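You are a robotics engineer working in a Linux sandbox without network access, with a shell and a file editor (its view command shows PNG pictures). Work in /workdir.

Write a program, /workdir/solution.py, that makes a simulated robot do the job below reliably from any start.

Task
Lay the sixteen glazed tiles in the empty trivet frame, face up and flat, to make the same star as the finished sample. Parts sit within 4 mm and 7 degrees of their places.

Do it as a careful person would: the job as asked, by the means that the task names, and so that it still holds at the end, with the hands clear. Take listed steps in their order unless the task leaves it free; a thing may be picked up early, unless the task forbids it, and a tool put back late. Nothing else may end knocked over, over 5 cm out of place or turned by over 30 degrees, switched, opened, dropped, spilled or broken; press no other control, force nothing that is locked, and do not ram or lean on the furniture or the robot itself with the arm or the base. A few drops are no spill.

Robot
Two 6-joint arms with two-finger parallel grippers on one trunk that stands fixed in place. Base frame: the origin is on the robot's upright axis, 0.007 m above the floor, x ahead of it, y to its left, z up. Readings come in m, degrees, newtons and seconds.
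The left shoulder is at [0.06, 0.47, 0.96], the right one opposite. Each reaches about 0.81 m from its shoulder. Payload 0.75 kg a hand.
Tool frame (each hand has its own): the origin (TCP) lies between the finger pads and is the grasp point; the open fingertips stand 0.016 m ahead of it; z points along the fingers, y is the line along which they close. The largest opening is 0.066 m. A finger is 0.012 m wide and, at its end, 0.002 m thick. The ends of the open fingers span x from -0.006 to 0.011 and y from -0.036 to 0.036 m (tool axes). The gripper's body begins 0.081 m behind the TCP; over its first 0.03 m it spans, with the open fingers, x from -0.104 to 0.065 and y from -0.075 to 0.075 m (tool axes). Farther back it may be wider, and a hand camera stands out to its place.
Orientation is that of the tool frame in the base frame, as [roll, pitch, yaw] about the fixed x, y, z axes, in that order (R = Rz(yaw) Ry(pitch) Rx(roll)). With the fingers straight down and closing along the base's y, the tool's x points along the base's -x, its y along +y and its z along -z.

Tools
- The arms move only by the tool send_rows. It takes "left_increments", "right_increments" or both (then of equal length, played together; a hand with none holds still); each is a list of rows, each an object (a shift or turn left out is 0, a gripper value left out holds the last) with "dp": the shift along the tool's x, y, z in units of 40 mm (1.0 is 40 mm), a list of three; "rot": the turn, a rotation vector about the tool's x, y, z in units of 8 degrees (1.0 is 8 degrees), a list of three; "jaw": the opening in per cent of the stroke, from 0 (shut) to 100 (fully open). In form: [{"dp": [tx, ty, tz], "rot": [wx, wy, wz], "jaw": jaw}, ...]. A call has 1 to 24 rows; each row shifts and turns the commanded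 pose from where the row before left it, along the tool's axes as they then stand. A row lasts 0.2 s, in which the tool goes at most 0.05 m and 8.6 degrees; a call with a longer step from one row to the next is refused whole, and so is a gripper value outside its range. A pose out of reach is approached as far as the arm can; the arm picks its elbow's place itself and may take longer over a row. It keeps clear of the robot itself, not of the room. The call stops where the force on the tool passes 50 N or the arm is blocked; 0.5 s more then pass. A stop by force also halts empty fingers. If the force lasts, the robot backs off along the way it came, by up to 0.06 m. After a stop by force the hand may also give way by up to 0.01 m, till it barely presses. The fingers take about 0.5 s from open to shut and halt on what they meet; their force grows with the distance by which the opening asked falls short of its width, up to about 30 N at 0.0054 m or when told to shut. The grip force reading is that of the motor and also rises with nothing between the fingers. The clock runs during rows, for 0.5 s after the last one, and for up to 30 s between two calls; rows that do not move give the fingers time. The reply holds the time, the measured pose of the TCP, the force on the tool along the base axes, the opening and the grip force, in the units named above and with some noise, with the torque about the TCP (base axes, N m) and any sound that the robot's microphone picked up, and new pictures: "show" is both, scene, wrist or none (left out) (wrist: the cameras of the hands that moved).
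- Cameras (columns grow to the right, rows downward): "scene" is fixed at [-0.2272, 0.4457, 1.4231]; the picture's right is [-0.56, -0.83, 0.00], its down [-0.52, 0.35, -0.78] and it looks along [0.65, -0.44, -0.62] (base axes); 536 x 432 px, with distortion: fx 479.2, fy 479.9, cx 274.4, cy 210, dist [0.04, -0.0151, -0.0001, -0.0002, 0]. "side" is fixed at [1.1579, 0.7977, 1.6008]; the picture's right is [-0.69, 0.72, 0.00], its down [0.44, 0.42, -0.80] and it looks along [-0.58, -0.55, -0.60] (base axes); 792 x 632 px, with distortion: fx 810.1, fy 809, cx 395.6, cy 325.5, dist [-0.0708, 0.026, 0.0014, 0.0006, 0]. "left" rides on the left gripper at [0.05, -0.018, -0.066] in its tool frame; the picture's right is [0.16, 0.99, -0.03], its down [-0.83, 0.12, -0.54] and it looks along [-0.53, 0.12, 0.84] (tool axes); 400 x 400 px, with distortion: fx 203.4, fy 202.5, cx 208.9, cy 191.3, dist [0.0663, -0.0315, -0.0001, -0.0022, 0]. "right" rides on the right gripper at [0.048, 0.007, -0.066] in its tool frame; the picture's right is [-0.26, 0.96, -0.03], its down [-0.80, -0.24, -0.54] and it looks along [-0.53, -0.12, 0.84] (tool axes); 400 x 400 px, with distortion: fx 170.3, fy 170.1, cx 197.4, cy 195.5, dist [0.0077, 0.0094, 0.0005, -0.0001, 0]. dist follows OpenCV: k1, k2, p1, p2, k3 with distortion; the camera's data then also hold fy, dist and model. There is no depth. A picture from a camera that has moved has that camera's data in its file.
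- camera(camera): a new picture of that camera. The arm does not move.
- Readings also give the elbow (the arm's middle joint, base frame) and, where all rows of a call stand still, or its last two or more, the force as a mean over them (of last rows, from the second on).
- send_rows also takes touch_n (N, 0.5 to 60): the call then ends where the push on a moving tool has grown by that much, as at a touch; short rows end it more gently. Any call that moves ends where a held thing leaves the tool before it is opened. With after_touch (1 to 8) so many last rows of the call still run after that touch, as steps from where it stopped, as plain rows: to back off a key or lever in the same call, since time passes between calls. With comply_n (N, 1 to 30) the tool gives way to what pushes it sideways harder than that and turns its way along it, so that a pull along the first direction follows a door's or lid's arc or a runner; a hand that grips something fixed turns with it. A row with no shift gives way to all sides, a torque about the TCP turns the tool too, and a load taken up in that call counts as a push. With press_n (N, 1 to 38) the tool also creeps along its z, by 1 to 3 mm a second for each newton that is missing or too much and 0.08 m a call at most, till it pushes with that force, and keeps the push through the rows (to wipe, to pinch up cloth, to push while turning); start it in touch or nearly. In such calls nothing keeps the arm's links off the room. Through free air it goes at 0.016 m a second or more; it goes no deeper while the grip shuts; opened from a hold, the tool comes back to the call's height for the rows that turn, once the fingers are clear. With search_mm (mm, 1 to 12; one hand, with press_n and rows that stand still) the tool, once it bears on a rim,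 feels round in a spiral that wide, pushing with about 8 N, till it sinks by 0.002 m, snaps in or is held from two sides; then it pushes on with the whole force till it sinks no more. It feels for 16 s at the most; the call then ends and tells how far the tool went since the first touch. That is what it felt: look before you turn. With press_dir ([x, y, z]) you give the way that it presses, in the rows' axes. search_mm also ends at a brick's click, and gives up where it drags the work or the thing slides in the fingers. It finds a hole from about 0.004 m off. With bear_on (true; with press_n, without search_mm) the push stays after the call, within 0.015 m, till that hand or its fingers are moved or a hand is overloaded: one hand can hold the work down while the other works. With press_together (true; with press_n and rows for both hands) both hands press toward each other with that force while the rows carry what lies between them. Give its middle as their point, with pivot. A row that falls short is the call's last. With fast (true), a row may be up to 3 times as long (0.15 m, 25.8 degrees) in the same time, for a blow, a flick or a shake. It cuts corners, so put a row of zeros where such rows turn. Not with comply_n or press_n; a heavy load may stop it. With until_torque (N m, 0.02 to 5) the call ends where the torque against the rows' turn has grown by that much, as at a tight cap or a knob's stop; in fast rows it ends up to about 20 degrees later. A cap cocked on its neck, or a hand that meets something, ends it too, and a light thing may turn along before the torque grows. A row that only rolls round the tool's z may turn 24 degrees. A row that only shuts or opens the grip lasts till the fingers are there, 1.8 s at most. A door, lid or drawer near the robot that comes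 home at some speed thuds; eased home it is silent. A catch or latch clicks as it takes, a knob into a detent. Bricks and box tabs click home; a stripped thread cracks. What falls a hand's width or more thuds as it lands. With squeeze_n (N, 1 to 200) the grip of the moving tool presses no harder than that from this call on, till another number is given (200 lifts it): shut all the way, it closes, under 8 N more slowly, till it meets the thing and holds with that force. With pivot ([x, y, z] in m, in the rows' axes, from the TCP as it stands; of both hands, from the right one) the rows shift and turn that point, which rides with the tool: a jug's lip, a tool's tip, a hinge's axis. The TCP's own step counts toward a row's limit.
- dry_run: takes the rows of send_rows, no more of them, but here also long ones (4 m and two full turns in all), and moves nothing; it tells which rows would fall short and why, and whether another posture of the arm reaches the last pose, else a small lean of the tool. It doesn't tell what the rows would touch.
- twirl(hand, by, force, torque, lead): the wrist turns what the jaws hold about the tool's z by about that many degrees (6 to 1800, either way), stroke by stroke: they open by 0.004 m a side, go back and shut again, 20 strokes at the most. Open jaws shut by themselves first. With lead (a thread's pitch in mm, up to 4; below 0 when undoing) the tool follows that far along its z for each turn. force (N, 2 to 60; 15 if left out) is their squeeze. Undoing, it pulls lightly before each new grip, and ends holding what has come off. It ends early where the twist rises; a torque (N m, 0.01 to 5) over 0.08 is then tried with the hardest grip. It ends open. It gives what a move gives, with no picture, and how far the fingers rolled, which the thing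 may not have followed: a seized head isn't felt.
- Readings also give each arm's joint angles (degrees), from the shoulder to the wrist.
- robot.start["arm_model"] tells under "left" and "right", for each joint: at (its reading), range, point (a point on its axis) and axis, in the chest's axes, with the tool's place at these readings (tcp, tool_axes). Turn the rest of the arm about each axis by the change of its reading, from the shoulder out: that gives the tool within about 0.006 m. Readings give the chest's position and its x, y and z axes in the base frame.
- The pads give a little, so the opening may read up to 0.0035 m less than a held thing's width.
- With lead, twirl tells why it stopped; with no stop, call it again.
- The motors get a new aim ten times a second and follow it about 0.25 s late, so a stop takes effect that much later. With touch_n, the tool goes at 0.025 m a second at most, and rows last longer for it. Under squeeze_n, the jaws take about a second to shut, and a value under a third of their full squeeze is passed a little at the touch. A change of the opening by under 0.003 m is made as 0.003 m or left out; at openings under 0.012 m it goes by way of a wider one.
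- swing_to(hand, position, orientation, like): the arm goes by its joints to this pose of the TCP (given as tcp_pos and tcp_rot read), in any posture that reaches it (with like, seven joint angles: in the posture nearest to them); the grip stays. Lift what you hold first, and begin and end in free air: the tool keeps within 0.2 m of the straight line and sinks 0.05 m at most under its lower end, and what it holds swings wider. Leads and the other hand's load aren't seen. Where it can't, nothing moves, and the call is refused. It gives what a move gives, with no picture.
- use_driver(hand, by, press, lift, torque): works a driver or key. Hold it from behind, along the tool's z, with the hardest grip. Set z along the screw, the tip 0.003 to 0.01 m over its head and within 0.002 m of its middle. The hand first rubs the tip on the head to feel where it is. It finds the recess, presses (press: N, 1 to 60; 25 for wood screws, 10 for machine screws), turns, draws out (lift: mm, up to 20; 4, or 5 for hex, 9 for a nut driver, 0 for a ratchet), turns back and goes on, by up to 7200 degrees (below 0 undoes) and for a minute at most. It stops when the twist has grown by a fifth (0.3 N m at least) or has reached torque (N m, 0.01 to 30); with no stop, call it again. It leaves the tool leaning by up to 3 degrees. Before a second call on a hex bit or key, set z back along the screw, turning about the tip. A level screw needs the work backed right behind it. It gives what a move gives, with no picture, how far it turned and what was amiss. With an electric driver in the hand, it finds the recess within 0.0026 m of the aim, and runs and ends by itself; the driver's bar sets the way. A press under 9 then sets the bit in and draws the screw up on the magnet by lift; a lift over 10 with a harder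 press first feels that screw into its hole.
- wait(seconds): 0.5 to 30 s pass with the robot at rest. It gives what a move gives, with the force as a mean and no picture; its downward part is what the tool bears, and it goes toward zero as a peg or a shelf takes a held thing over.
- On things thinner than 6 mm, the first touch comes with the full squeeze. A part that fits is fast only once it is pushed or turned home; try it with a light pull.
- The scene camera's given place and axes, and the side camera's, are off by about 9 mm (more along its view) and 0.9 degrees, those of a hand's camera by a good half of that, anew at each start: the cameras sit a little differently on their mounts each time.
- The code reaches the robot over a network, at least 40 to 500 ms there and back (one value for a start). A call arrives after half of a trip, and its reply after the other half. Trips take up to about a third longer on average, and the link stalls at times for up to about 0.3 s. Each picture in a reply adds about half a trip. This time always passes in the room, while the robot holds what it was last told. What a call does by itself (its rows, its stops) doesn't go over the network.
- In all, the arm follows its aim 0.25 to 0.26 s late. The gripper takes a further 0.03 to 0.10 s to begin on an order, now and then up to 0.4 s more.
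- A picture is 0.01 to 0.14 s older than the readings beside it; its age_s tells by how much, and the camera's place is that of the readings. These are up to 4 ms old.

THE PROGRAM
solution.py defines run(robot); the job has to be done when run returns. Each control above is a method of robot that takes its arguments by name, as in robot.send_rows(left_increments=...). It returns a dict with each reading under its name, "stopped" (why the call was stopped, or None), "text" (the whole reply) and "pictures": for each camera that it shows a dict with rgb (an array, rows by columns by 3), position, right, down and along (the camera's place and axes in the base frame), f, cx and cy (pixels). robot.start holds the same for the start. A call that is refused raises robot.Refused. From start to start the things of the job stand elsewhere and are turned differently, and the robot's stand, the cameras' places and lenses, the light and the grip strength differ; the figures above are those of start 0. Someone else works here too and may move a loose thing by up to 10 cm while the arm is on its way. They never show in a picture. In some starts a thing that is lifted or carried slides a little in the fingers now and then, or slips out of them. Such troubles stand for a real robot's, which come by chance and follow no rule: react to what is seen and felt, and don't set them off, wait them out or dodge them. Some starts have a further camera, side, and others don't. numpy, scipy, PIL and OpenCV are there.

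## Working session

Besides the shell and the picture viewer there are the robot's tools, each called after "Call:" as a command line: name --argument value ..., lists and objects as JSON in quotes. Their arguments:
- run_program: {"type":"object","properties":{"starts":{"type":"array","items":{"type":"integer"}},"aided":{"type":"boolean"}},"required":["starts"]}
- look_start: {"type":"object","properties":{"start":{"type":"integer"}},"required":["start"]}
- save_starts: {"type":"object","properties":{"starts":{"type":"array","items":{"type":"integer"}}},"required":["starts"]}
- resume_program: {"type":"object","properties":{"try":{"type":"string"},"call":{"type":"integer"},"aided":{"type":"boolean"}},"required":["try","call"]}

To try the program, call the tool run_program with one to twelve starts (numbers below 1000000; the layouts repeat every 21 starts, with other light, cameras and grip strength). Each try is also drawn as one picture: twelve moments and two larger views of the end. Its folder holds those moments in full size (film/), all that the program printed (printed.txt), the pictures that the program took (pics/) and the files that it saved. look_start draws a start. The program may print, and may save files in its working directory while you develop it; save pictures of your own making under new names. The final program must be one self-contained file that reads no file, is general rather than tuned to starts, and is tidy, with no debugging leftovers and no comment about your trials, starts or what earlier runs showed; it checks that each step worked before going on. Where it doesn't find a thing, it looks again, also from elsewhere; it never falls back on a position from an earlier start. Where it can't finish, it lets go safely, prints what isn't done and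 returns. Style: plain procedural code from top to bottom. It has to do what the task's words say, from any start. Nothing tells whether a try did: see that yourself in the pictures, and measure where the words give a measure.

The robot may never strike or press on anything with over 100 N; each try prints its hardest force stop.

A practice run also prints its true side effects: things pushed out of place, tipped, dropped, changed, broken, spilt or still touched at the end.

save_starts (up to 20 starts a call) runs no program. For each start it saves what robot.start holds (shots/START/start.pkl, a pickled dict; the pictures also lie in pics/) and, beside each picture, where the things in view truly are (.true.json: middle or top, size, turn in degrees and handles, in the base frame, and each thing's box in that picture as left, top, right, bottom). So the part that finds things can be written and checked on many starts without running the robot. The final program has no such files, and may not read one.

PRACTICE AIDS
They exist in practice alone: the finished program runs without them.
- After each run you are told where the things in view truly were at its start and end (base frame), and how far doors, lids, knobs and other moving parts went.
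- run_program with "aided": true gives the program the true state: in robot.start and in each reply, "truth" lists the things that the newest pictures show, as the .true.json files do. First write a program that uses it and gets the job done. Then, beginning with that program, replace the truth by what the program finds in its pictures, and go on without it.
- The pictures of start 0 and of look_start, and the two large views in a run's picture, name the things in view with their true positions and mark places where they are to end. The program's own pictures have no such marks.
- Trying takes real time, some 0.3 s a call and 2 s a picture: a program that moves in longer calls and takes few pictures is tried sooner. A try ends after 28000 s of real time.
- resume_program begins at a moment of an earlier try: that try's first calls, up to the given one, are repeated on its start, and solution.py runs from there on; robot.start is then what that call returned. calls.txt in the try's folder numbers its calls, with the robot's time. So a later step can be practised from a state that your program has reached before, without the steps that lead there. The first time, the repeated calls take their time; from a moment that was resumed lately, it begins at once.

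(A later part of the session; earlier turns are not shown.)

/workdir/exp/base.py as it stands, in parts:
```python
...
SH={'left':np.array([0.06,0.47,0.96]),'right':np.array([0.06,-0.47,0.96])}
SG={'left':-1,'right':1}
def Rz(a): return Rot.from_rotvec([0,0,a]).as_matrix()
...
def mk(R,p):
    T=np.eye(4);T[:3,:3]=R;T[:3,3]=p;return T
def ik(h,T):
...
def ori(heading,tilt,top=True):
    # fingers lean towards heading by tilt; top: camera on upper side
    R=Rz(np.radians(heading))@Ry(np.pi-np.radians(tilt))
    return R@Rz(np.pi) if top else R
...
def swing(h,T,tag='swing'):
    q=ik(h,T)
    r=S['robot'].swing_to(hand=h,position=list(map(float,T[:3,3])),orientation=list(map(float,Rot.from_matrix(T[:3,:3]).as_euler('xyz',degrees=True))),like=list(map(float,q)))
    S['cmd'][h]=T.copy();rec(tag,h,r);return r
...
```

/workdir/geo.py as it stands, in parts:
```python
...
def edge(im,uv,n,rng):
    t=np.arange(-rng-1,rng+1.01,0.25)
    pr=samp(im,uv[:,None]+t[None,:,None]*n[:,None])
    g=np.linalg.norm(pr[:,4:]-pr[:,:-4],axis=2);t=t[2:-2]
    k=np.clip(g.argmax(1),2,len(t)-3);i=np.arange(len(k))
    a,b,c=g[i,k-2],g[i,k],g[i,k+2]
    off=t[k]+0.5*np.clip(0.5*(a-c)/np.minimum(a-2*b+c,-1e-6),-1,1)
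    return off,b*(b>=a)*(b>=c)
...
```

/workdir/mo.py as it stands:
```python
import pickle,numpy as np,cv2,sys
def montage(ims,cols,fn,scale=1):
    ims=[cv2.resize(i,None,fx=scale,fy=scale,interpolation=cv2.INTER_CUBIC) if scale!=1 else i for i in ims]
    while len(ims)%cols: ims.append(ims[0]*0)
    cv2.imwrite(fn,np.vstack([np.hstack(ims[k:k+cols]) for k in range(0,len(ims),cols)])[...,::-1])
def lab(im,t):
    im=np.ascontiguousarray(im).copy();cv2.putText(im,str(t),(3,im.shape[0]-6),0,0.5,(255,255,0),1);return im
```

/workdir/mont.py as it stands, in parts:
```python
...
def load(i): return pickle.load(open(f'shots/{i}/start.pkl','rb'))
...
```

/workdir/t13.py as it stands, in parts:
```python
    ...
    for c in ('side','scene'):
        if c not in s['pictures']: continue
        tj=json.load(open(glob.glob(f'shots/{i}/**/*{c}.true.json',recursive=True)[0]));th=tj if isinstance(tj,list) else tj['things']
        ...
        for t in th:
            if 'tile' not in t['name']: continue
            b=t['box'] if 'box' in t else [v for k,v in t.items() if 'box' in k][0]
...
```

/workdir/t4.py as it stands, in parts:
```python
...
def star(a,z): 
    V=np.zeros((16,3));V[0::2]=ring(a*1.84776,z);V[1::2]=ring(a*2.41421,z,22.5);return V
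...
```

```bash
cd /workdir && head -c 500 shots/0/pics/*side.true.json | tr -d ' \n'; echo; sed -i "s/b=t\['box'\] if 'box' in t else .*/b=[v for k,v in t.items() if isinstance(v,list) and len(v)==4][0]/" t13.py && python3 t13.py
```

```text
{"time_s":0.0,"things":[{"name":"emptytrivetframe","centre":[0.482,0.092,0.752],"size":[0.247,0.247,0.018],"yaw":-60.0,"tilt":0,"foot_top_z":[0.743,0.76],"box":[294,333,444,442]},{"name":"greensquaretile","centre":[0.466,-0.146,0.75],"size":[0.057,0.057,0.014],"yaw":-53.0,"tilt":0,"foot_top_z":[0.743,0.756],"box":[263,306,296,331]},{"name":"redsquaretile","centre":[0.357,0.239,0.75],"size":[0.057,0.057,0.014],"yaw":-15.0,"tilt":0,Traceback (most recent call last):
  File "/workdir/t13.py", line 14, in <module>
    b=[v for k,v in t.items() if isinstance(v,list) and len(v)==4][0]
      ~~~~~~~~~~~~~~~~~~~~~~~~~~~~~~~~~~~~~~~~~~~~~~~~~~~~~~~~~~~~^^^
IndexError: list index out of range
```

```bash
cd /workdir && sed -i "s/if 'tile' not in t\['name'\]: continue/if 'tile' not in t['name'] or 'box' not in t: continue/" t13.py && python3 t13.py
```

```text
left [  0.26   0.06   0.98 -41.5   -0.7    0.    49.5   -0.1   79.6  -41.3 ] [ 0.48  0.71  1.09 60.4  32.2   0.   97.    0.2  99.8  60.2 ]
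right [  0.27  -0.6    0.95 -20.4    1.4    0.    52.2   -0.1   70.5  -20.3 ] [  0.46  -0.03   1.07  60.6   38.3    0.   105.9    0.3   98.8   60.2 ]
mat [0.2  0.13 0.08] [0.26 0.18 0.11] [0.33 0.22 0.15]
green [0.15 1.28 0.78] [0.44 1.78 1.25] [0.95 2.37 1.96]
red [2.04 0.27 0.13] [2.43 0.57 0.47] [3.3  0.98 1.26]
yellow [2.51 1.65 0.3 ] [3.14 2.17 0.81] [4.12 2.89 1.38]
blue [0.21 0.41 1.96] [0.49 0.74 2.66] [0.9  1.18 3.59]
white [2.53 2.98 3.55] [3.35 3.88 4.44] [4.11 5.01 6.12]
```

```bash
cd /workdir && cat > t14.py <<'E'
import sys;sys.path.insert(0,'exp')
from base import ik,fk,SH,SG,ori
from geo import *
import json,glob
from scipy.optimize import linear_sum_assignment as lsa
def ok(h,pos,head,t):
    R=ori(head,t)
    for up in (0,0.025):
        q=ik(h,mk(R,pos+[0,0,up]-R@[0,0,.016]))
        if q is None or q[1]>68.5 or q[3]<24 or q[5]<10 or abs(q[6])>171: return 0
    return np.sign(q[6])
TS=[15,20,25,30,35,38,41,44]
for i in range(21):
    th=json.load(open(glob.glob(f'shots/{i}/pics/*side.true.json')[0]))['things']
    fr=th[0];s=fr['size'][0]/.25;c=np.array(fr['centre']);c[2]=fr['foot_top_z'][1];need=[]
    for k in range(16):
        a=fr['yaw']+22.5*k;pos=c+Rz(np.radians(a))@[.0414*s*(1.707 if k%2 else .924),0,0];o=[]
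        for h in SH:
            hs=a+np.array([45,135,225,315] if k%2 else [22.5,-22.5,157.5,-157.5])
            o.append(min([t for t in TS if any(ok(h,pos,x,t) for x in hs)]+[99]))
        need.append(o)
    print(i,c[:2],'D',' '.join('%d/%d'%tuple(o) for o in need[0::2]).replace('99','--'),' S',' '.join('%d/%d'%tuple(o) for o in need[1::2]).replace('99','--'))
E
python3 t14.py
```

```text
0 [0.482 0.092] D 15/-- 15/-- 15/-- 15/-- 15/-- 15/-- 15/35 15/35  S 15/-- --/-- 15/-- 15/-- 15/-- 15/30 15/15 15/38
1 [0.469 0.09 ] D 15/-- 15/-- 15/44 15/44 15/-- 15/35 15/25 15/20  S 15/44 15/-- 15/-- 15/-- 15/-- 15/-- 15/15 15/15
2 [ 0.511 -0.013] D --/15 44/25 35/44 25/35 15/25 15/15 20/15 38/15  S --/20 38/-- 30/-- 20/30 15/20 35/15 25/15 --/15
3 [ 0.455 -0.057] D 30/15 30/15 41/15 20/15 15/15 15/15 35/15 30/15  S --/15 44/38 25/20 35/25 15/15 15/15 25/15 38/15
4 [0.468 0.082] D 15/38 15/-- 15/-- 15/-- 15/-- 15/44 15/25 15/25  S 15/41 --/-- 15/-- 15/-- 15/41 15/30 15/15 15/38
5 [ 0.49  -0.063] D 41/15 41/15 --/15 30/15 20/15 20/15 --/15 --/15  S --/15 --/30 44/30 --/35 15/15 15/15 41/15 --/15
6 [ 0.5   -0.029] D 35/15 30/15 35/20 35/20 15/15 15/15 20/15 44/15  S --/15 38/30 30/38 15/25 15/15 38/15 30/15 --/15
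7 [0.458 0.   ] D 15/15 20/15 15/15 15/20 15/15 15/15 15/15 15/15  S 35/15 25/15 15/30 15/30 15/15 15/15 15/15 25/15
8 [0.502 0.09 ] D 15/-- 15/-- 15/-- 15/-- 15/-- 15/-- 15/25 15/25  S 20/-- 30/-- 15/-- 15/-- 15/-- 15/35 15/20 15/25
9 [ 0.47  -0.037] D 25/15 30/15 25/15 --/15 15/15 15/15 15/15 41/15  S --/15 35/15 25/20 15/20 15/15 15/15 15/15 30/15
10 [ 0.498 -0.009] D 25/15 30/35 25/20 --/25 15/20 15/-- 15/15 --/15  S --/15 38/25 25/41 15/35 15/20 15/15 15/15 30/15
11 [0.545 0.024] D 30/-- 30/44 --/44 15/41 15/-- 15/25 --/20 30/20  S --/41 30/-- 20/-- 15/41 15/30 15/15 30/15 41/20
12 [ 0.544 -0.035] D 44/15 --/35 --/25 --/25 20/25 20/25 35/15 --/15  S --/20 --/41 --/-- 20/35 15/25 25/15 41/15 --/15
13 [ 0.473 -0.064] D 38/15 35/15 --/15 20/15 15/15 15/15 --/15 35/15  S --/15 35/15 25/20 15/35 15/15 15/15 35/15 --/15
14 [0.515 0.012] D 25/15 30/-- 25/30 --/35 15/30 15/-- 15/15 35/15  S --/20 38/35 25/-- 15/-- 15/30 15/15 15/15 25/15
15 [0.521 0.069] D 20/-- 25/-- 15/-- 15/-- 15/-- 15/-- 15/35 15/35  S 41/-- --/-- 15/-- 15/-- 15/-- 15/-- 15/15 20/20
16 [0.526 0.007] D 41/25 35/-- 30/41 30/35 15/38 15/38 20/20 38/15  S --/30 35/-- 25/-- 15/41 15/30 --/15 25/15 --/--
17 [0.491 0.051] D 15/20 15/-- 15/35 15/38 15/35 15/-- 15/20 15/15  S 25/20 20/35 15/-- 15/-- 15/35 15/20 15/15 15/15
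18 [ 0.468 -0.047] D 30/15 30/15 --/15 20/15 15/15 15/15 --/15 30/15  S --/15 35/30 25/25 25/38 15/15 15/15 30/15 38/15
19 [0.501 0.045] D 25/35 25/-- 15/-- 15/44 15/-- 15/41 15/20 15/20  S --/38 41/-- 15/-- 15/-- 15/35 15/20 15/15 30/38
20 [0.462 0.011] D 15/15 20/20 15/30 15/25 15/20 15/15 15/15 15/15  S 30/15 38/41 15/-- 15/35 15/15 15/15 15/15 20/15
```

```bash
cd /workdir && cat > t15.py <<'E'
import sys;sys.path.insert(0,'exp')
from base import ik,fk,SH,SG,ori
from geo import *
import json,glob
def ok(h,pos,head,t):
    R=ori(head,t)
    for up in (0,0.025):
        q=ik(h,mk(R,pos+[0,0,up]-R@[0,0,.016]))
        if q is None or q[1]>68.5 or q[3]<28 or q[5]<10 or abs(q[6])>173.5: return 0
    return np.sign(q[6])
TS=[15,20,25,30,35,38]
for i in range(21):
    th=json.load(open(glob.glob(f'shots/{i}/pics/*side.true.json')[0]))['things']
    fr=th[0];s=fr['size'][0]/.25;c=np.array(fr['centre']);c[2]=fr['foot_top_z'][1];need=[]
    for k in range(1,16,2):
        a=fr['yaw']+22.5*k
        o=[(u,t,y) for u in (0,3,10,20,30) for y in ((0,) if u==0 else (0,5,-5)) for t in TS for h in SH for x in (45,135,225,315) if ok(h,c+Rz(np.radians(a))@[.0414*s*1.707-u/1000,0,0],a+x+y,t)]
        if min(o)[:2]>(0,30): need.append((min(o),min([x for x in o if x[1]<=30]+[(99,)])))
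    print(i,need)
E
python3 t15.py
```

```text
0 [((3, 15, -5), (3, 15, -5))]
1 []
2 [((0, 38, 0), (3, 30, -5))]
3 [((0, 35, 0), (3, 15, 5))]
4 [((3, 15, 5), (3, 15, 5))]
5 []
6 []
7 []
8 []
9 []
10 []
11 [((3, 38, 5), (99,))]
12 [((0, 35, 0), (3, 30, -5)), ((20, 38, -5), (99,))]
13 []
14 [((0, 35, 0), (3, 30, 0))]
15 [((3, 35, 5), (10, 30, 5)), ((3, 20, -5), (3, 20, -5))]
16 [((0, 35, 0), (20, 30, -5)), ((3, 15, -5), (3, 15, -5))]
17 []
18 []
19 [((0, 38, 0), (20, 30, -5)), ((0, 35, 0), (3, 20, -5))]
20 []
```

```bash
mkdir -p /workdir/src && cd /workdir && cat > src/a_base.py <<'E'
"""Lay the sixteen glazed tiles in the trivet frame so that they repeat the sample's star.

Lengths are in metres, angles in degrees, and poses are 4 x 4 matrices.  The pose of a tile or
of a frame sits in the middle of its top face, with x toward a corner (a diamond's sharp one).
The sixteen slots are numbered round the frame: even ones take diamonds, odd ones squares.
"""
from collections import Counter
from itertools import product

import cv2
import numpy as np
from numpy.linalg import inv, norm
from scipy.optimize import least_squares, linear_sum_assignment
from scipy.spatial.transform import Rotation

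# The arms.  Joints: waist, shoulder, elbow, forearm roll, wrist pitch, wrist roll.
SHOULDER = np.array([0.06, 0.47, 0.96])
UPPER_ARM = np.array([0.0595, 0.0, 0.3])
FOREARM = 0.3
HAND = 0.1998
JOINT_LOW = np.array([-120.0, -100.0, 22.0, -174.8, 8.0, -174.8])
JOINT_HIGH = np.array([120.0, 69.8, 175.0, 174.8, 125.0, 174.8])
JOINT_MARGIN = np.array([3.0, 1.3, 5.0, 5.0, 4.0, 1.3])
PARKED = np.array([24.0, -11.0, 104.0, 0.0, 87.0, 0.0])
# First guess of how far a joint's aim must lie from its goal, going down and going up.
JOINT_LAG = np.array([[-0.18, -2.3, -0.82, -0.2, -0.4, -0.2], [0.18, -0.4, 0.05, 0.2, 0.2, 0.2]])

# The gripper, in tool axes: corners of a fingertip and how its edges run back toward the wrist.
STROKE = 0.066
FINGER_TIP = np.array([[0.0091, 0.002, 0.016], [0.0091, 0.0, 0.016],
                       [-0.0007, 0.0, 0.016], [-0.0007, 0.002, 0.016]])
FINGER_RUN = np.array([[0.2, 0.436, -1.0], [0.2, 0.098, -1.0],
                       [-0.358, 0.098, -1.0], [-0.358, 0.436, -1.0]])
PINCH = np.array([0.0035, 0.0, 0.016])
BODY = np.array(list(product((-0.1, 0.0, 0.065), (-0.075, 0.0, 0.075), (-0.093, -0.2))))

# The trivet at nominal size; the cameras measure the scale that goes with these.
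FRAME_RADIUS = 0.125
FRAME_HEIGHT = 0.0178
MARK_RADIUS = 0.0985
PITCH = 0.0414
THICKNESS = 0.0139
PROUD = 0.0045
WIDTH = {"square": 0.0405, "diamond": 0.0282}
HALF_ANGLE = {"square": 45.0, "diamond": 22.5}

# For each glaze: its hue, and the mix of red, green and blue in which it stands out despite glare.
HUE = {"red": 0, "yellow": 38, "green": 150, "blue": 232}
CONTRAST = {"red": (0.55, -0.55, 0.0), "yellow": (0.15, 0.45, -0.6), "green": (-0.8, 0.8, 0.0),
            "blue": (-0.25, -0.25, 0.5), "white": (0.0, 0.2, 0.2)}

GRIP_DEPTH = 0.007
job = {}


class Stuck(Exception):
    """The job cannot go on."""


# ---------------------------------------------------------------------------- geometry

def about_z(angle):
    c, s = np.cos(np.radians(angle)), np.sin(np.radians(angle))
    return np.array([[c, -s, 0], [s, c, 0], [0, 0, 1]])


def about_y(angle):
    c, s = np.cos(np.radians(angle)), np.sin(np.radians(angle))
    return np.array([[c, 0, s], [0, 1, 0], [-s, 0, c]])


def rigid(rotation, place):
    pose = np.eye(4)
    pose[:3, :3], pose[:3, 3] = rotation, place
    return pose


def level(place, yaw=0.0):
    return rigid(about_z(yaw), place)


def motion(change):
    """The pose of a shift (three values) and a rotation vector (three more)."""
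    return rigid(cv2.Rodrigues(np.radians(change[3:6]))[0], change[:3])


def apply(pose, points):
    return points @ pose[:3, :3].T + pose[:3, 3]


def raised(pose, height):
    return level((0, 0, height)) @ pose


def bearing(vector):
    return np.degrees(np.arctan2(vector[1], vector[0]))


def slope(pose):
    return np.degrees(np.arccos(np.clip(pose[2, 2], -1, 1)))


def solve(misfit, spread, start=None):
    """Robust least squares; the unknowns are expected within about `spread` of zero."""
    def residuals(values):
        return np.r_[np.arcsinh(misfit(values * spread)), values]
    spread = np.array(spread, float)
    first = np.zeros(len(spread)) if start is None else start / spread
    return least_squares(residuals, first, method="lm", ftol=1e-5).x * spread


def sized(length):
    return length * job["scale"]


def marks():
    """The eight white marks on a frame's rim."""
    angles = np.arange(8) * np.pi / 4
    return sized(MARK_RADIUS) * np.c_[np.cos(angles), np.sin(angles), np.zeros(8)]


def corners(shape):
    half, angle = sized(WIDTH[shape]) / 2, np.radians(HALF_ANGLE[shape])
    x, y = half / np.sin(angle), half / np.cos(angle)
    return np.array([[x, 0, 0], [0, y, 0], [-x, 0, 0], [0, -y, 0]])


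def outside(tile, points):
    """How far points lie outside a tile's outline."""
    x, y, _ = np.abs(apply(inv(tile["pose"]), points)).T
    angle = np.radians(HALF_ANGLE[tile["shape"]])
    return x * np.sin(angle) + y * np.cos(angle) - sized(WIDTH[tile["shape"]]) / 2


def slot_shape(slot):
    return "square" if slot % 2 else "diamond"


def slot_pose(slot):
    """Where a slot's tile belongs, in the frame's axes."""
    radius = PITCH * (1 + np.sqrt(0.5) if slot % 2 else np.cos(np.pi / 8))
    return level((0, 0, 0), 22.5 * slot) @ level(sized(np.array([radius, 0, PROUD])))


def mat_height():
    return job["frame"][2, 3] - sized(FRAME_HEIGHT)


# ---------------------------------------------------------------------------- the arms

def forward(arm, joints):
    upper = about_z(-arm["side"] * joints[0]) @ about_y(joints[1])
    lower = upper @ about_y(joints[2])
    tool = (lower @ about_z(-arm["side"] * joints[3]) @ about_y(joints[4])
            @ about_z(-arm["side"] * joints[5]))
    wrist = arm["shoulder"] + upper @ UPPER_ARM + FOREARM * lower[:, 2]
    return rigid(tool, wrist + HAND * tool[:, 2])


def inverse(arm, pose):
    """Joints for a pose; out of reach, the elbow comes out straighter than its limit."""
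    wrist = pose[:3, 3] - HAND * pose[:3, 2] - arm["shoulder"]
    span, upper = norm(wrist), norm(UPPER_ARM)
    crook = bearing(UPPER_ARM[[2, 0]])
    cosines = [(upper ** 2 + span ** 2 - FOREARM ** 2) / (2 * upper * span),
               (span ** 2 - upper ** 2 - FOREARM ** 2) / (2 * upper * FOREARM), wrist[2] / span]
    lift, bend, lean = np.degrees(np.arccos(np.clip(cosines, -1, 1)))
    rest = (about_z(bearing(wrist)) @ about_y(lean - lift + bend)).T @ pose[:3, :3]
    return np.array([-arm["side"] * bearing(wrist), lean - lift - crook, bend + crook,
                     -arm["side"] * bearing(rest[:, 2]), slope(rest),
                     -arm["side"] * bearing(rest[2] * [-1, 1, 0])])


def tool_pose(arm, joints):
    """Where the tool truly is when the motors read these angles."""
    return forward(arm, joints + arm["offsets"]) @ arm["tool_error"]


def joints_for(arm, pose):
    return inverse(arm, pose @ inv(arm["tool_error"])) - arm["offsets"]


def read_pose(arm):
    turn = Rotation.from_euler("xyz", job["reading"][arm["name"] + "_tcp_rot"], degrees=True)
    return rigid(turn.as_matrix(), job["reading"][arm["name"] + "_tcp_pos"])


def read_joints(arm):
    return inverse(arm, read_pose(arm))


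def read_opening(arm):
    return job["reading"][arm["name"] + "_gripper_width"]


def tool_now(arm):
    return tool_pose(arm, read_joints(arm))


def within_limits(joints, margin=JOINT_MARGIN):
    return bool(np.all((joints > JOINT_LOW + margin) & (joints < JOINT_HIGH - margin)))


def leaning(heading, tilt):
    """The tool's axes with the fingers tilted toward `heading` and the camera on top."""
    return about_z(heading) @ about_y(180 - tilt) @ about_z(180)


def finger(side, opening, back):
    """The corners of a finger's cross-section, `back` from its tip."""
    return (FINGER_TIP + back * FINGER_RUN + [0, opening / 2, 0]) * [1, side, 1]


def swing(arm, joints):
    joints = np.clip(joints, JOINT_LOW, JOINT_HIGH)
    pose = forward(arm, joints)
    turn = Rotation.from_matrix(pose[:3, :3]).as_euler("xyz", degrees=True)
    job["reading"] = job["robot"].swing_to(
        hand=arm["name"], position=pose[:3, 3].tolist(), orientation=turn.tolist(),
        like=np.insert(joints, 2, 0.0).tolist())
    arm["aim"] = joints
    if job["reading"]["stopped"]: dbg("STOPPED", job["reading"]["stopped"])  #DBG


def set_opening(arm, opening):
    rows = [{"jaw": float(np.clip(100 * opening / STROKE, 0, 100))}, {"dp": [0, 0, 0]}]
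    job["reading"] = job["robot"].send_rows(**{arm["name"] + "_increments": rows})


def park(arm):
    if not np.array_equal(arm["aim"], PARKED):
        swing(arm, PARKED)


def lag(arm, joints, way):
    """How far the aim must lead for the soft joints to come to rest at `joints`."""
    lead = arm["lag"].mean(0) + way * (arm["lag"][1] - arm["lag"][0]) / 2
    upper, lower = np.radians([joints[1] + 11, joints[1] + joints[2]])
    lead[1] *= max(0.75 * np.sin(upper) + 0.4 * np.sin(lower), 0.2)
    return lead


def step(arm, pose, learn=True):
    """A short, straight move that allows for the joints' sag and friction."""
    now, goal = read_joints(arm), joints_for(arm, pose)
    way = np.clip((goal - now) / [0.03, 0.05, 0.12, 0.12, 0.1, 0.12], -1, 1)
    taut = now + lag(arm, now, 0.8 * way)
    if np.max((taut - arm["aim"]) * way) > 0.5:
        swing(arm, taut)
    swing(arm, goal + lag(arm, goal, way))
    miss = goal - read_joints(arm)
    trace("step", arm, now=now, goal=goal, way=way, miss=miss, aim=arm["aim"], learn=learn, err=(tool_now(arm) - pose)[:3, 3])  #DBG
    if learn and np.abs(miss).max() < 1.0:
        arm["lag"] += 0.6 * miss * np.array([way == -1, way == 1])


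def settle(arm, pose, tolerance):
    """Step to a pose till the fingertips, and a tile's length round them, are that close."""
    probes = PINCH + np.array([[0.03, 0, 0.012], [-0.03, 0, -0.012]])
    for _ in range(5):
        step(arm, pose)
        if norm(apply(tool_now(arm), probes) - apply(pose, probes), axis=1).max() < tolerance:
            return


def route(arm, start, end, margin=0.0):
    """Poses along the straight way between two poses, or None if the arm cannot follow it."""
    turn = Rotation.from_matrix(end[:3, :3] @ start[:3, :3].T).as_rotvec()
    shift = end[:3, 3] - start[:3, 3]
    count = 1 + int(max(norm(shift) / 0.08, norm(turn) / 0.4))
    poses = [rigid(cv2.Rodrigues(share * turn)[0] @ start[:3, :3], start[:3, 3] + share * shift)
             for share in np.linspace(0, 1, count + 1)]
    joints = np.array([joints_for(arm, pose) for pose in poses])
    if within_limits(joints[1:], margin) and np.abs(np.diff(joints, axis=0)).max() < 45:
        return poses[1:]
    return None


def travel(arm, pose):
    """Bring the empty hand to a pose in free air, with the other arm out of the way."""
    for other in job["arms"]:
        if other is not arm:
            park(other)
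    poses = route(arm, tool_now(arm), pose)
    if poses is None:
        park(arm)
        poses = [raised(pose, 0.02), pose]
    for waypoint in poses:
        goal = joints_for(arm, waypoint)
        swing(arm, goal + lag(arm, goal, np.sign(goal - read_joints(arm))))


E
cat > src/b_vision.py <<'E'
# ---------------------------------------------------------------------------- pictures

def look(arm):
    picture = job["robot"].camera(camera=arm["name"])["pictures"][arm["name"]]
    view = dict(picture, arm=arm, joints=read_joints(arm), opening=read_opening(arm))
    keep(view)  #DBG
    return view


def given_camera(picture):
    axes = np.array([picture["right"], picture["down"], picture["along"]]).T
    return rigid(Rotation.from_matrix(axes).as_matrix(), picture["position"])


def camera(view):
    return tool_pose(view["arm"], view["joints"]) @ view["arm"]["mount"]


def project(view, points):
    """Pixels of points given in the camera's axes."""
    depth = np.maximum(points[..., 2], 1e-3)
    x, y = points[..., 0] / depth, points[..., 1] / depth
    k1, k2, p1, p2, k3 = view["dist"]
    r2 = np.minimum(x * x + y * y, 2.6)
    gain = 1 + r2 * (k1 + r2 * (k2 + r2 * k3))
    u = x * gain + 2 * p1 * x * y + p2 * (r2 + 2 * x * x)
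    v = y * gain + 2 * p2 * x * y + p1 * (r2 + 2 * y * y)
    return np.stack([view["cx"] + view["f"] * u, view["cy"] + view["fy"] * v], -1)


def rays(view, pixels):
    lens = np.array([[view["f"], 0, view["cx"]], [0, view["fy"], view["cy"]], [0, 0, 1]])
    flat = cv2.undistortPoints(np.array(pixels, float)[:, None], lens, np.array(view["dist"]))
    return np.c_[flat[:, 0], np.ones(len(flat))]


def sample(image, pixels, method=cv2.INTER_CUBIC):
    pixels = np.clip(pixels, -10, 2000).astype("f4")
    return cv2.remap(image, pixels[..., 0], pixels[..., 1], method)


def clear_mask(view, load=()):
    """1 where the picture shows the room rather than the fingers or the corners in `load`."""
    mask = np.ones(view["rgb"].shape[:2], "u1")
    solids = [np.vstack([finger(side, view["opening"], back) for back in (0, 0.03, 0.05, 0.06)])
              for side in (1, -1)]
    for solid in solids + list(load):
        pixels = project(view, apply(inv(view["arm"]["mount"]), solid))
        cv2.fillConvexPoly(mask, cv2.convexHull(np.clip(pixels, -3000, 3000).astype("i4")), 0)
    return cv2.erode(mask, np.ones((7, 7)), borderValue=0)


def balanced(view):
    """The picture in linear light, with the grey mat at 1 in every channel."""
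    grey = view["arm"]["grey"]
    return np.minimum((view["rgb"] / 255.0) ** 2.2 / grey, 1 / grey.max()).astype("f4")


def falling_edges(image, pixels, normals, reach):
    """Along each normal: where the image falls most steeply, and by how much over a pixel."""
    steps = np.arange(-reach - 1, reach + 1.01, 0.25)
    profiles = sample(image, pixels[:, None] + steps[:, None] * normals[:, None])
    falls = profiles[:, :-4] - profiles[:, 4:]
    best = np.clip(falls.argmax(1), 2, falls.shape[1] - 3)
    before, peak, after = (falls[np.arange(len(best)), best + k] for k in (-2, 0, 2))
    nudge = 0.25 * np.clip((before - after) / np.minimum(before - 2 * peak + after, -1e-6), -2, 2)
    found = pixels + (steps[best + 2] + nudge)[:, None] * normals
    return found, peak * (peak >= np.maximum(before, after))


def fit_outline(sights, segments, spread, reaches):
    """Move an outline onto the edges in some pictures.

    Each sight is (view, image, mask, pose of the outline in the camera's axes).  Returns the
    motion in the outline's own axes, and the share of its visible length that lies on an edge.
    """
    runs = segments[:, 1] - segments[:, 0]
    points = (segments[:, :1] + np.linspace(0.1, 0.9, 20)[:, None] * runs[:, None]).reshape(-1, 3)
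    ahead = points + 0.01 * np.repeat(runs, 20, 0)

    def misfit(change):
        moved = apply(motion(change), points)
        return np.concatenate([
            ((project(view, apply(pose, moved[good])) - found) * normals).sum(1) + change[6]
            for view, pose, good, found, normals in edges])

    change = np.zeros(7)
    for reach in reaches:
        edges, visible = [], 0
        for view, image, mask, pose in sights:
            pixels = project(view, apply(pose @ motion(change), points))
            along = project(view, apply(pose @ motion(change), ahead)) - pixels
            normals = along[:, ::-1] * [-1, 1] / (norm(along, axis=1)[:, None] + 1e-9)
            found, fall = falling_edges(image, pixels, normals, reach)
            seen = sample(mask, pixels[None], cv2.INTER_NEAREST)[0] > 0
            good = seen & (fall > 0.04)
            edges.append((view, pose, good, found[good], normals[good]))
            visible += seen.sum()
        change = solve(lambda values: misfit(values) * 3 / reach, np.r_[spread, 0.5], change)
    job["swell"], job["rms"] = change[6], np.sqrt(np.mean(np.r_[0, np.minimum(misfit(change) ** 2, 1)]))  #DBG
    return motion(change), np.sum(np.abs(misfit(change)) < 1) / max(visible, 0.6 * len(points))


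def fit_mount(arm, views):
    """Find how the camera truly sits on the hand from the outline of the open fingers."""
    image = np.mean([np.clip(view["rgb"].max(2), 40, 140) for view in views], 0).astype("f4")
    segments = []
    for side in (1, -1):
        tip, root = (finger(side, views[0]["opening"], back) for back in (0, 0.045))
        segments += [pair[::-side] for pair in ((root[0], tip[0]), tip[1:3], (tip[2], root[2]))]
    sight = (views[0], -image / 100, np.ones(image.shape, "u1"), np.eye(4))
    change, support = fit_outline([sight], apply(inv(arm["mount"]), np.array(segments)),
                                  [0.006] * 3 + [0.3] * 3, (36, 20, 10, 5, 2, 1.5))
    dbg("mount", arm["name"], change[:3, 3] * 1000, support, job["swell"], job["rms"])  #DBG
    if support < 0.5:
        raise Stuck("the %s camera does not show its fingers clearly" % arm["name"])
    arm["mount"] = arm["mount"] @ inv(change)


# ---------------------------------------------------------------------------- finding frames

def bright_spots(rgb):
    """Small pale spots with a dark ring round them, as rows of column, row and radius."""
    image = cv2.GaussianBlur(rgb.min(2).astype("f4"), (0, 0), 0.7)
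    found = []
    for radius in (34, 27, 21, 16, 12, 9, 7, 5, 4):
        y, x = np.mgrid[-radius:radius + 1, -radius:radius + 1]
        rim = cv2.dilate(image, (np.abs(np.hypot(x, y) - radius) < 0.6).astype("u1"),
                         borderValue=255)
        core = cv2.GaussianBlur(image, (0, 0), radius / 4.5)
        score = (core - rim) / (core + 20)
        peaks = (score > 0.17) & (core > 55) & (core == cv2.dilate(core, np.ones((5, 5))))
        for v, u in zip(*np.nonzero(peaks)):
            share = (image[v + y, u + x] - rim[v, u]) / (core[v, u] - rim[v, u])
            weight = np.clip(share - 0.1, 0, 0.7) * (np.hypot(x, y) < radius) / 0.7
            found.append((score[v, u], u + np.average(x, weights=weight),
                          v + np.average(y, weights=weight), np.sqrt(weight.sum() / np.pi)))
    spots = []
    for _, u, v, radius in sorted(found, reverse=True):
        if all(np.hypot(u - spot[0], v - spot[1]) > spot[2] + 2 for spot in spots):
            spots.append((u, v, radius))
    return np.array(spots[:50])


def find_rings(view):
    """Poses, in the camera's axes, of all rings of marks that show five marks or more."""
    spots, ring = bright_spots(view["rgb"]), marks()
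    if len(spots) < 5:
        return []
    pixels, radii = spots[:, :2], spots[:, 2]
    flat = rays(view, pixels)[:, :2]
    guesses = []
    for middle, radius in enumerate(radii):
        apart = norm(pixels - pixels[middle], axis=1)
        near = [k for k in apart.argsort()
                if 0.5 < radii[k] / radius < 2 and 4 < apart[k] / radius < 26][:8]
        for first, last in product(near, near):
            _, turns, places = cv2.solveP3P(ring[:3], flat[[first, middle, last]], np.eye(3),
                                            None, cv2.SOLVEPNP_AP3P)
            for turn, place in zip(turns, places):
                pose = rigid(cv2.Rodrigues(turn)[0], place.ravel())
                if first != last and pose[:3, 2] @ pose[:3, 3] < 0:
                    gaps = norm(project(view, apply(pose, ring))[:, None] - pixels, axis=2)
                    fit = 1 - (gaps.min(1) / (0.1 * min(apart[first], apart[last]))) ** 2
                    guesses.append((np.clip(fit, 0, 1).sum(), pose, fit > 0, gaps.argmin(1)))
    poses, used = [], set()
    for _, pose, hit, nearest in sorted(guesses, key=lambda guess: -guess[0]):
        if len(set(nearest[hit])) < 5 or used & set(nearest[hit]):
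            continue
        pose, error = fit_points(view, pose, ring[hit], pixels[nearest[hit]], [0.1] * 3 + [30] * 3)
        if error < 0.7:
            used |= set(nearest[hit])
            poses.append(pose)
    return poses


def fit_points(view, pose, points, pixels, spread):
    """Adjust a pose in the camera's axes till its points fall on their pixels."""
    def misfit(change):
        return (project(view, apply(pose @ motion(change), points)) - pixels).ravel()
    change = solve(lambda values: misfit(values) / 0.25, spread)
    return pose @ motion(change), np.sqrt(np.mean(misfit(change) ** 2))


def measure_marks(view, pose, load=()):
    """The numbers and exact pixels of the marks that show whole where `pose` expects them."""
    y, x = np.mgrid[-1:1:57j, -1:1:57j]
    disc = np.hypot(x, y) < 1
    grid = sized(0.015) * np.c_[x[disc], y[disc], 0 * x[disc]]
    rim = np.hypot(x, y)[disc] > 0.92
    image, mask = view["rgb"][..., 1:].mean(2).astype("f4"), clear_mask(view, load)
    numbers, places = [], []
    for number, mark in enumerate(marks()):
        pixels = project(view, apply(pose, mark + grid))[None]
        patch = sample(image, pixels)[0]
        dark, pale = np.percentile(patch, [45, 94])
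        if sample(mask, pixels, cv2.INTER_NEAREST)[0, ~rim].mean() < 0.95 or pale < 1.2 * dark + 10:
            continue
        weight = np.clip(2.5 * (patch - dark) / (pale - dark) - 0.75, 0, 1)
        if 0.12 < weight.mean() < 0.36 and weight[rim].mean() < 0.01:
            numbers.append(number)
            places.append(mark + np.average(grid, 0, weight))
    return numbers, project(view, apply(pose, np.reshape(places, (-1, 3))))


def find_frame(view, eye):
    """The level ring of marks in a picture, numbered like the frame as last known, or None."""
    for ring in find_rings(view):
        pose = eye @ ring
        if slope(pose) < 16:
            turn = bearing(job["frame"][:, 0]) - bearing(pose[:, 0])
            return pose @ level((0, 0, 0), 45 * round(turn / 45))
    return None


def locate_frame(view, load=()):
    """The frame's pose as this arm sees it from here, or None; the known pose follows it."""
    eye = camera(view)
    for search in (False, True):
        guess = find_frame(view, eye) if search else job["frame"]
        if guess is None:
            break
        pose = inv(eye) @ level([*guess[:2, 3], job["frame"][2, 3]], bearing(guess[:, 0]))
        numbers, pixels = measure_marks(view, pose, load)
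        pose, error = fit_points(view, pose, marks()[numbers], pixels,
                                 (0.005, 0.005, 0.0008, 0.2, 0.2, 3)) if numbers else (pose, 9)
        dbg("  frame", len(numbers), "%.2f" % error, diff(job["frame"], eye @ pose), quiet=True)  #DBG
        if len(numbers) >= 2 and error < 0.6:
            pose = eye @ pose
            job["frame"] = level([*pose[:2, 3], job["frame"][2, 3]], bearing(pose[:, 0]))
            return pose
    return None


# ---------------------------------------------------------------------------- finding tiles

def glaze(view, shape, pose):
    """The name of the colour on a tile's face, given in the camera's axes; None if hidden."""
    a, b = np.mgrid[-0.35:0.35:9j, -0.35:0.35:9j].reshape(2, -1, 1)
    outline = corners(shape)
    pixels = project(view, apply(pose, (a + b) * outline[0] + (a - b) * outline[1]))[None]
    seen = sample(clear_mask(view), pixels, cv2.INTER_NEAREST) > 0
    if seen.mean() < 0.5:
        return None
    colour = np.percentile(sample(balanced(view), pixels)[seen], 30, axis=0)
    hue, saturation, _ = cv2.cvtColor(colour.astype("f4")[None, None], cv2.COLOR_RGB2HSV)[0, 0]
    job["hsv"] = (hue, saturation, _)  #DBG
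    if saturation < 0.3:
        return "white"
    return min(HUE, key=lambda name: abs((hue - HUE[name] + 180) % 360 - 180))


def fit_tile(tile, sightings, spread, reaches):
    """Fit a tile's glazed edge to (view, expected pose) pairs; gives motion and support."""
    outline = corners(tile["shape"]) - [0, 0, 0.0008]
    sights = [(view, balanced(view) @ np.array(CONTRAST[tile["colour"]], "f4"), clear_mask(view),
               inv(camera(view)) @ pose) for view, pose in sightings]
    return fit_outline(sights, np.stack([outline, np.roll(outline, -1, 0)], 1), spread, reaches)


def match_shape(points):
    """The tile shape and level pose that fit a patch's outline, with its misfit."""
    area = cv2.contourArea(points[:, :2].astype("f4"))
    matches = []
    for shape, angle in HALF_ANGLE.items():
        yaws = np.arange(0, 180, 2.0)
        turns = np.radians(yaws[:, None] + [90 - angle, 90 + angle])
        normals = np.stack([np.cos(turns), np.sin(turns)], -1)
        low, high = np.percentile(normals @ points[:, :2].T, [4, 96], axis=2)
        best = (high - low).sum(1).argmin()
        widths = (high - low)[best]
        fill = area * np.sin(np.radians(2 * angle)) / (widths.prod() + 1e-9)
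        middle = np.linalg.solve(normals[best], (high + low)[best] / 2)
        misfit = np.abs(widths / sized(WIDTH[shape]) - 1).max() + abs(1 - fill)
        matches.append((misfit, shape, level([*middle, points[0, 2]], yaws[best])))
    return min(matches, key=lambda match: match[0])


def find_tiles(view, height):
    """All tiles whose whole glazed face shows in a picture at about that height."""
    eye, image, mask = camera(view), balanced(view), clear_mask(view)
    image = cv2.GaussianBlur(image, (0, 0), 0.8)
    signals = [image @ np.array(CONTRAST[name], "f4") for name in HUE] + [0.4 * image.min(2) - 0.3]
    matches = []
    for signal, threshold in product(signals, (0.2, 0.33, 0.5, 0.7, 0.9)):
        patches = cv2.morphologyEx((signal > threshold) * mask, cv2.MORPH_OPEN, np.ones((3, 3)))
        for contour in cv2.findContours(patches, cv2.RETR_LIST, cv2.CHAIN_APPROX_NONE)[0]:
            if 120 < cv2.contourArea(contour) < 20000:
                lines = rays(view, contour[:, 0]) @ eye[:3, :3].T
                if np.all(lines[:, 2] < -0.45 * norm(lines, axis=1)):
                    points = eye[:3, 3] + lines * (height - eye[2, 3]) / lines[:, 2:]
                    matches.append(match_shape(points))
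    tiles = []
    for misfit, shape, pose in sorted(matches, key=lambda match: match[0]):
        if misfit > 0.35 or any(outside(tile, pose[:3, 3]) < 0 for tile in tiles):
            continue
        tile = {"shape": shape, "colour": glaze(view, shape, inv(eye) @ pose)}
        if tile["colour"]:
            change, support = fit_tile(tile, [(view, pose)], (0.004, 0.004, 0.0005, 0.3, 0.3, 8),
                                       (4, 2, 1.5))
            if support > 0.7:
                tiles.append(dict(tile, pose=pose @ change))
                tiles[-1].update(misfit=misfit, support=support, swell=job["swell"], rms=job["rms"], hsv=job["hsv"])  #DBG
    return tiles


E
cat > src/z_dev.py <<'E'


import pickle, copy, traceback, time, sys
np.set_printoptions(precision=2, suppress=True, linewidth=200)
DEV = dict(views=[], trace=[], lines=[], echo=False)
def fmt(a): return '%.2f' % a if isinstance(a, (float, np.floating)) else str(a)
def dbg(*a, quiet=False):
    s = '[%d|%d] ' % (len(DEV['views']) - 1, DEV.get('calls', 0)) + ' '.join(map(fmt, a)); DEV['lines'].append(s)
    if DEV['echo']: print(s)
def diff(A, B):
    D = inv(A) @ B
    return np.r_[D[:3, 3] * 1000, np.degrees(cv2.Rodrigues(D[:3, :3])[0].ravel())]
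def trace(tag, arm, **k): DEV['trace'].append(dict(k, tag=tag, h=arm['name'], n=len(DEV['views'])))
def keep(view):
    view['tag'] = sys._getframe(2).f_code.co_name
    view['state'] = copy.deepcopy({k: v for k, v in job.items() if k not in ('robot', 'reading', 'arms')})
    view['truth'] = DEV.get('truth')
    DEV['views'].append(view)
class Spy:
    def __init__(s, r): s.r = r; s.start = r.start; s.Refused = r.Refused
    def __getattr__(s, n):
        def f(**k):
            o = getattr(s.r, n)(**k); DEV['calls'] = DEV.get('calls', 0) + 1
            if o.get('truth'): DEV['truth'] = o['truth']
            t = [l for l in o.get('text', '').split('\n') if 'sound' in l.lower() or 'heard' in l.lower()]
            if t: dbg('SOUND', t)
            return o
        return f
real_run = globals().get('run')
def run(robot):
    t0 = time.time()
    try: real_run(Spy(robot))
    except BaseException: print(traceback.format_exc()[-900:])
    finally:
        pickle.dump(dict(DEV, job={k: v for k, v in job.items() if k != 'robot'}, start=robot.start), open('log.pkl', 'wb'))
        open('dbg.txt', 'w').write('\n'.join(DEV['lines']) + '\n')
        print('real %.0f s, cpu %.0f s, %d views' % (time.time() - t0, time.process_time(), len(DEV['views'])))
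E
cat > t16.py <<'E'
import pickle,sys,time
exec(open('src/a_base.py').read()+open('src/b_vision.py').read()+open('src/z_dev.py').read())
from mo import *
DEV['echo']=True
XS=pickle.load(open('X.pkl','rb'))
job['scale']=1
for s in (7,11,5):
    L=pickle.load(open(f'runs/005_start{s}/log.pkl','rb'))
    job['reading']=L[0]['r']
    for h,sd in (('left',1),('right',-1)):
        arm=dict(name=h,side=sd,shoulder=SHOULDER*[1,sd,1],offsets=np.zeros(6),tool_error=np.eye(4))
        job['reading']=L[0]['r'];arm['mount']=inv(read_pose(arm))@given_camera(L[0]['r']['pictures'][h])
        V=[]
        for e in L[1:]:
            if e['h']==h and e['tag'] in('view','tiles') and e['r'][h+'_gripper_width']>.065:
                job['reading']=e['r'];V.append(dict(e['r']['pictures'][h],arm=arm,joints=read_joints(arm),opening=read_opening(arm)))
        print([v['opening'] for v in V][::3])
        t=time.time();fit_mount(arm,V[::2]);print(diff(XS[s,h],arm['mount']),time.time()-t)
E
python3 t16.py
```

```text
[0.066, 0.066, 0.066, 0.066, 0.066]
[-1|0] mount left [-4.77 -3.35  2.31] 0.17 -0.19 0.53Traceback (most recent call last):
  File "/workdir/t16.py", line 18, in <module>
    t=time.time();fit_mount(arm,V[::2]);print(diff(XS[s,h],arm['mount']),time.time()-t)
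                  ~~~~~~~~~^^^^^^^^^^^^
  File "<string>", line 408, in fit_mount
Stuck: the left camera does not show its fingers clearly
```

```bash
cd /workdir && sed -i 's/pair\[::-side\]/pair[::side]/' src/b_vision.py && sed -i '/print(\[v/d' t16.py && python3 t16.py
```

```text
[-1|0] mount left [-0.76  3.33  0.57] 1.00 -0.16 0.15
[-0.37 -0.25  0.18 -0.14  0.21 -0.  ] 0.05359458923339844
[-1|0] mount right [-5.04 -3.79 -2.71] 1.00 0.04 0.15
[ 0.28 -0.16  0.33  0.03 -0.19 -0.04] 0.04891562461853027
[-1|0] mount left [ 1.64  0.48 -5.52] 1.00 0.03 0.15
[-0.04 -0.1   0.04 -0.05  0.01 -0.03] 0.04958963394165039
[-1|0] mount right [-2.16 -0.08 -9.05] 1.00 0.13 0.12
[ 0.2  -0.07 -0.12 -0.03 -0.13 -0.02] 0.04997086524963379
[-1|0] mount left [-1.88 -0.55 -4.15] 1.00 0.15 0.11
[-0.23 -0.24  0.18 -0.09  0.13  0.  ] 0.046111345291137695
[-1|0] mount right [-0.46  4.78  2.63] 1.00 -0.25 0.10
[ 0.07  0.09 -0.5  -0.08 -0.06 -0.01] 0.04963541030883789
```

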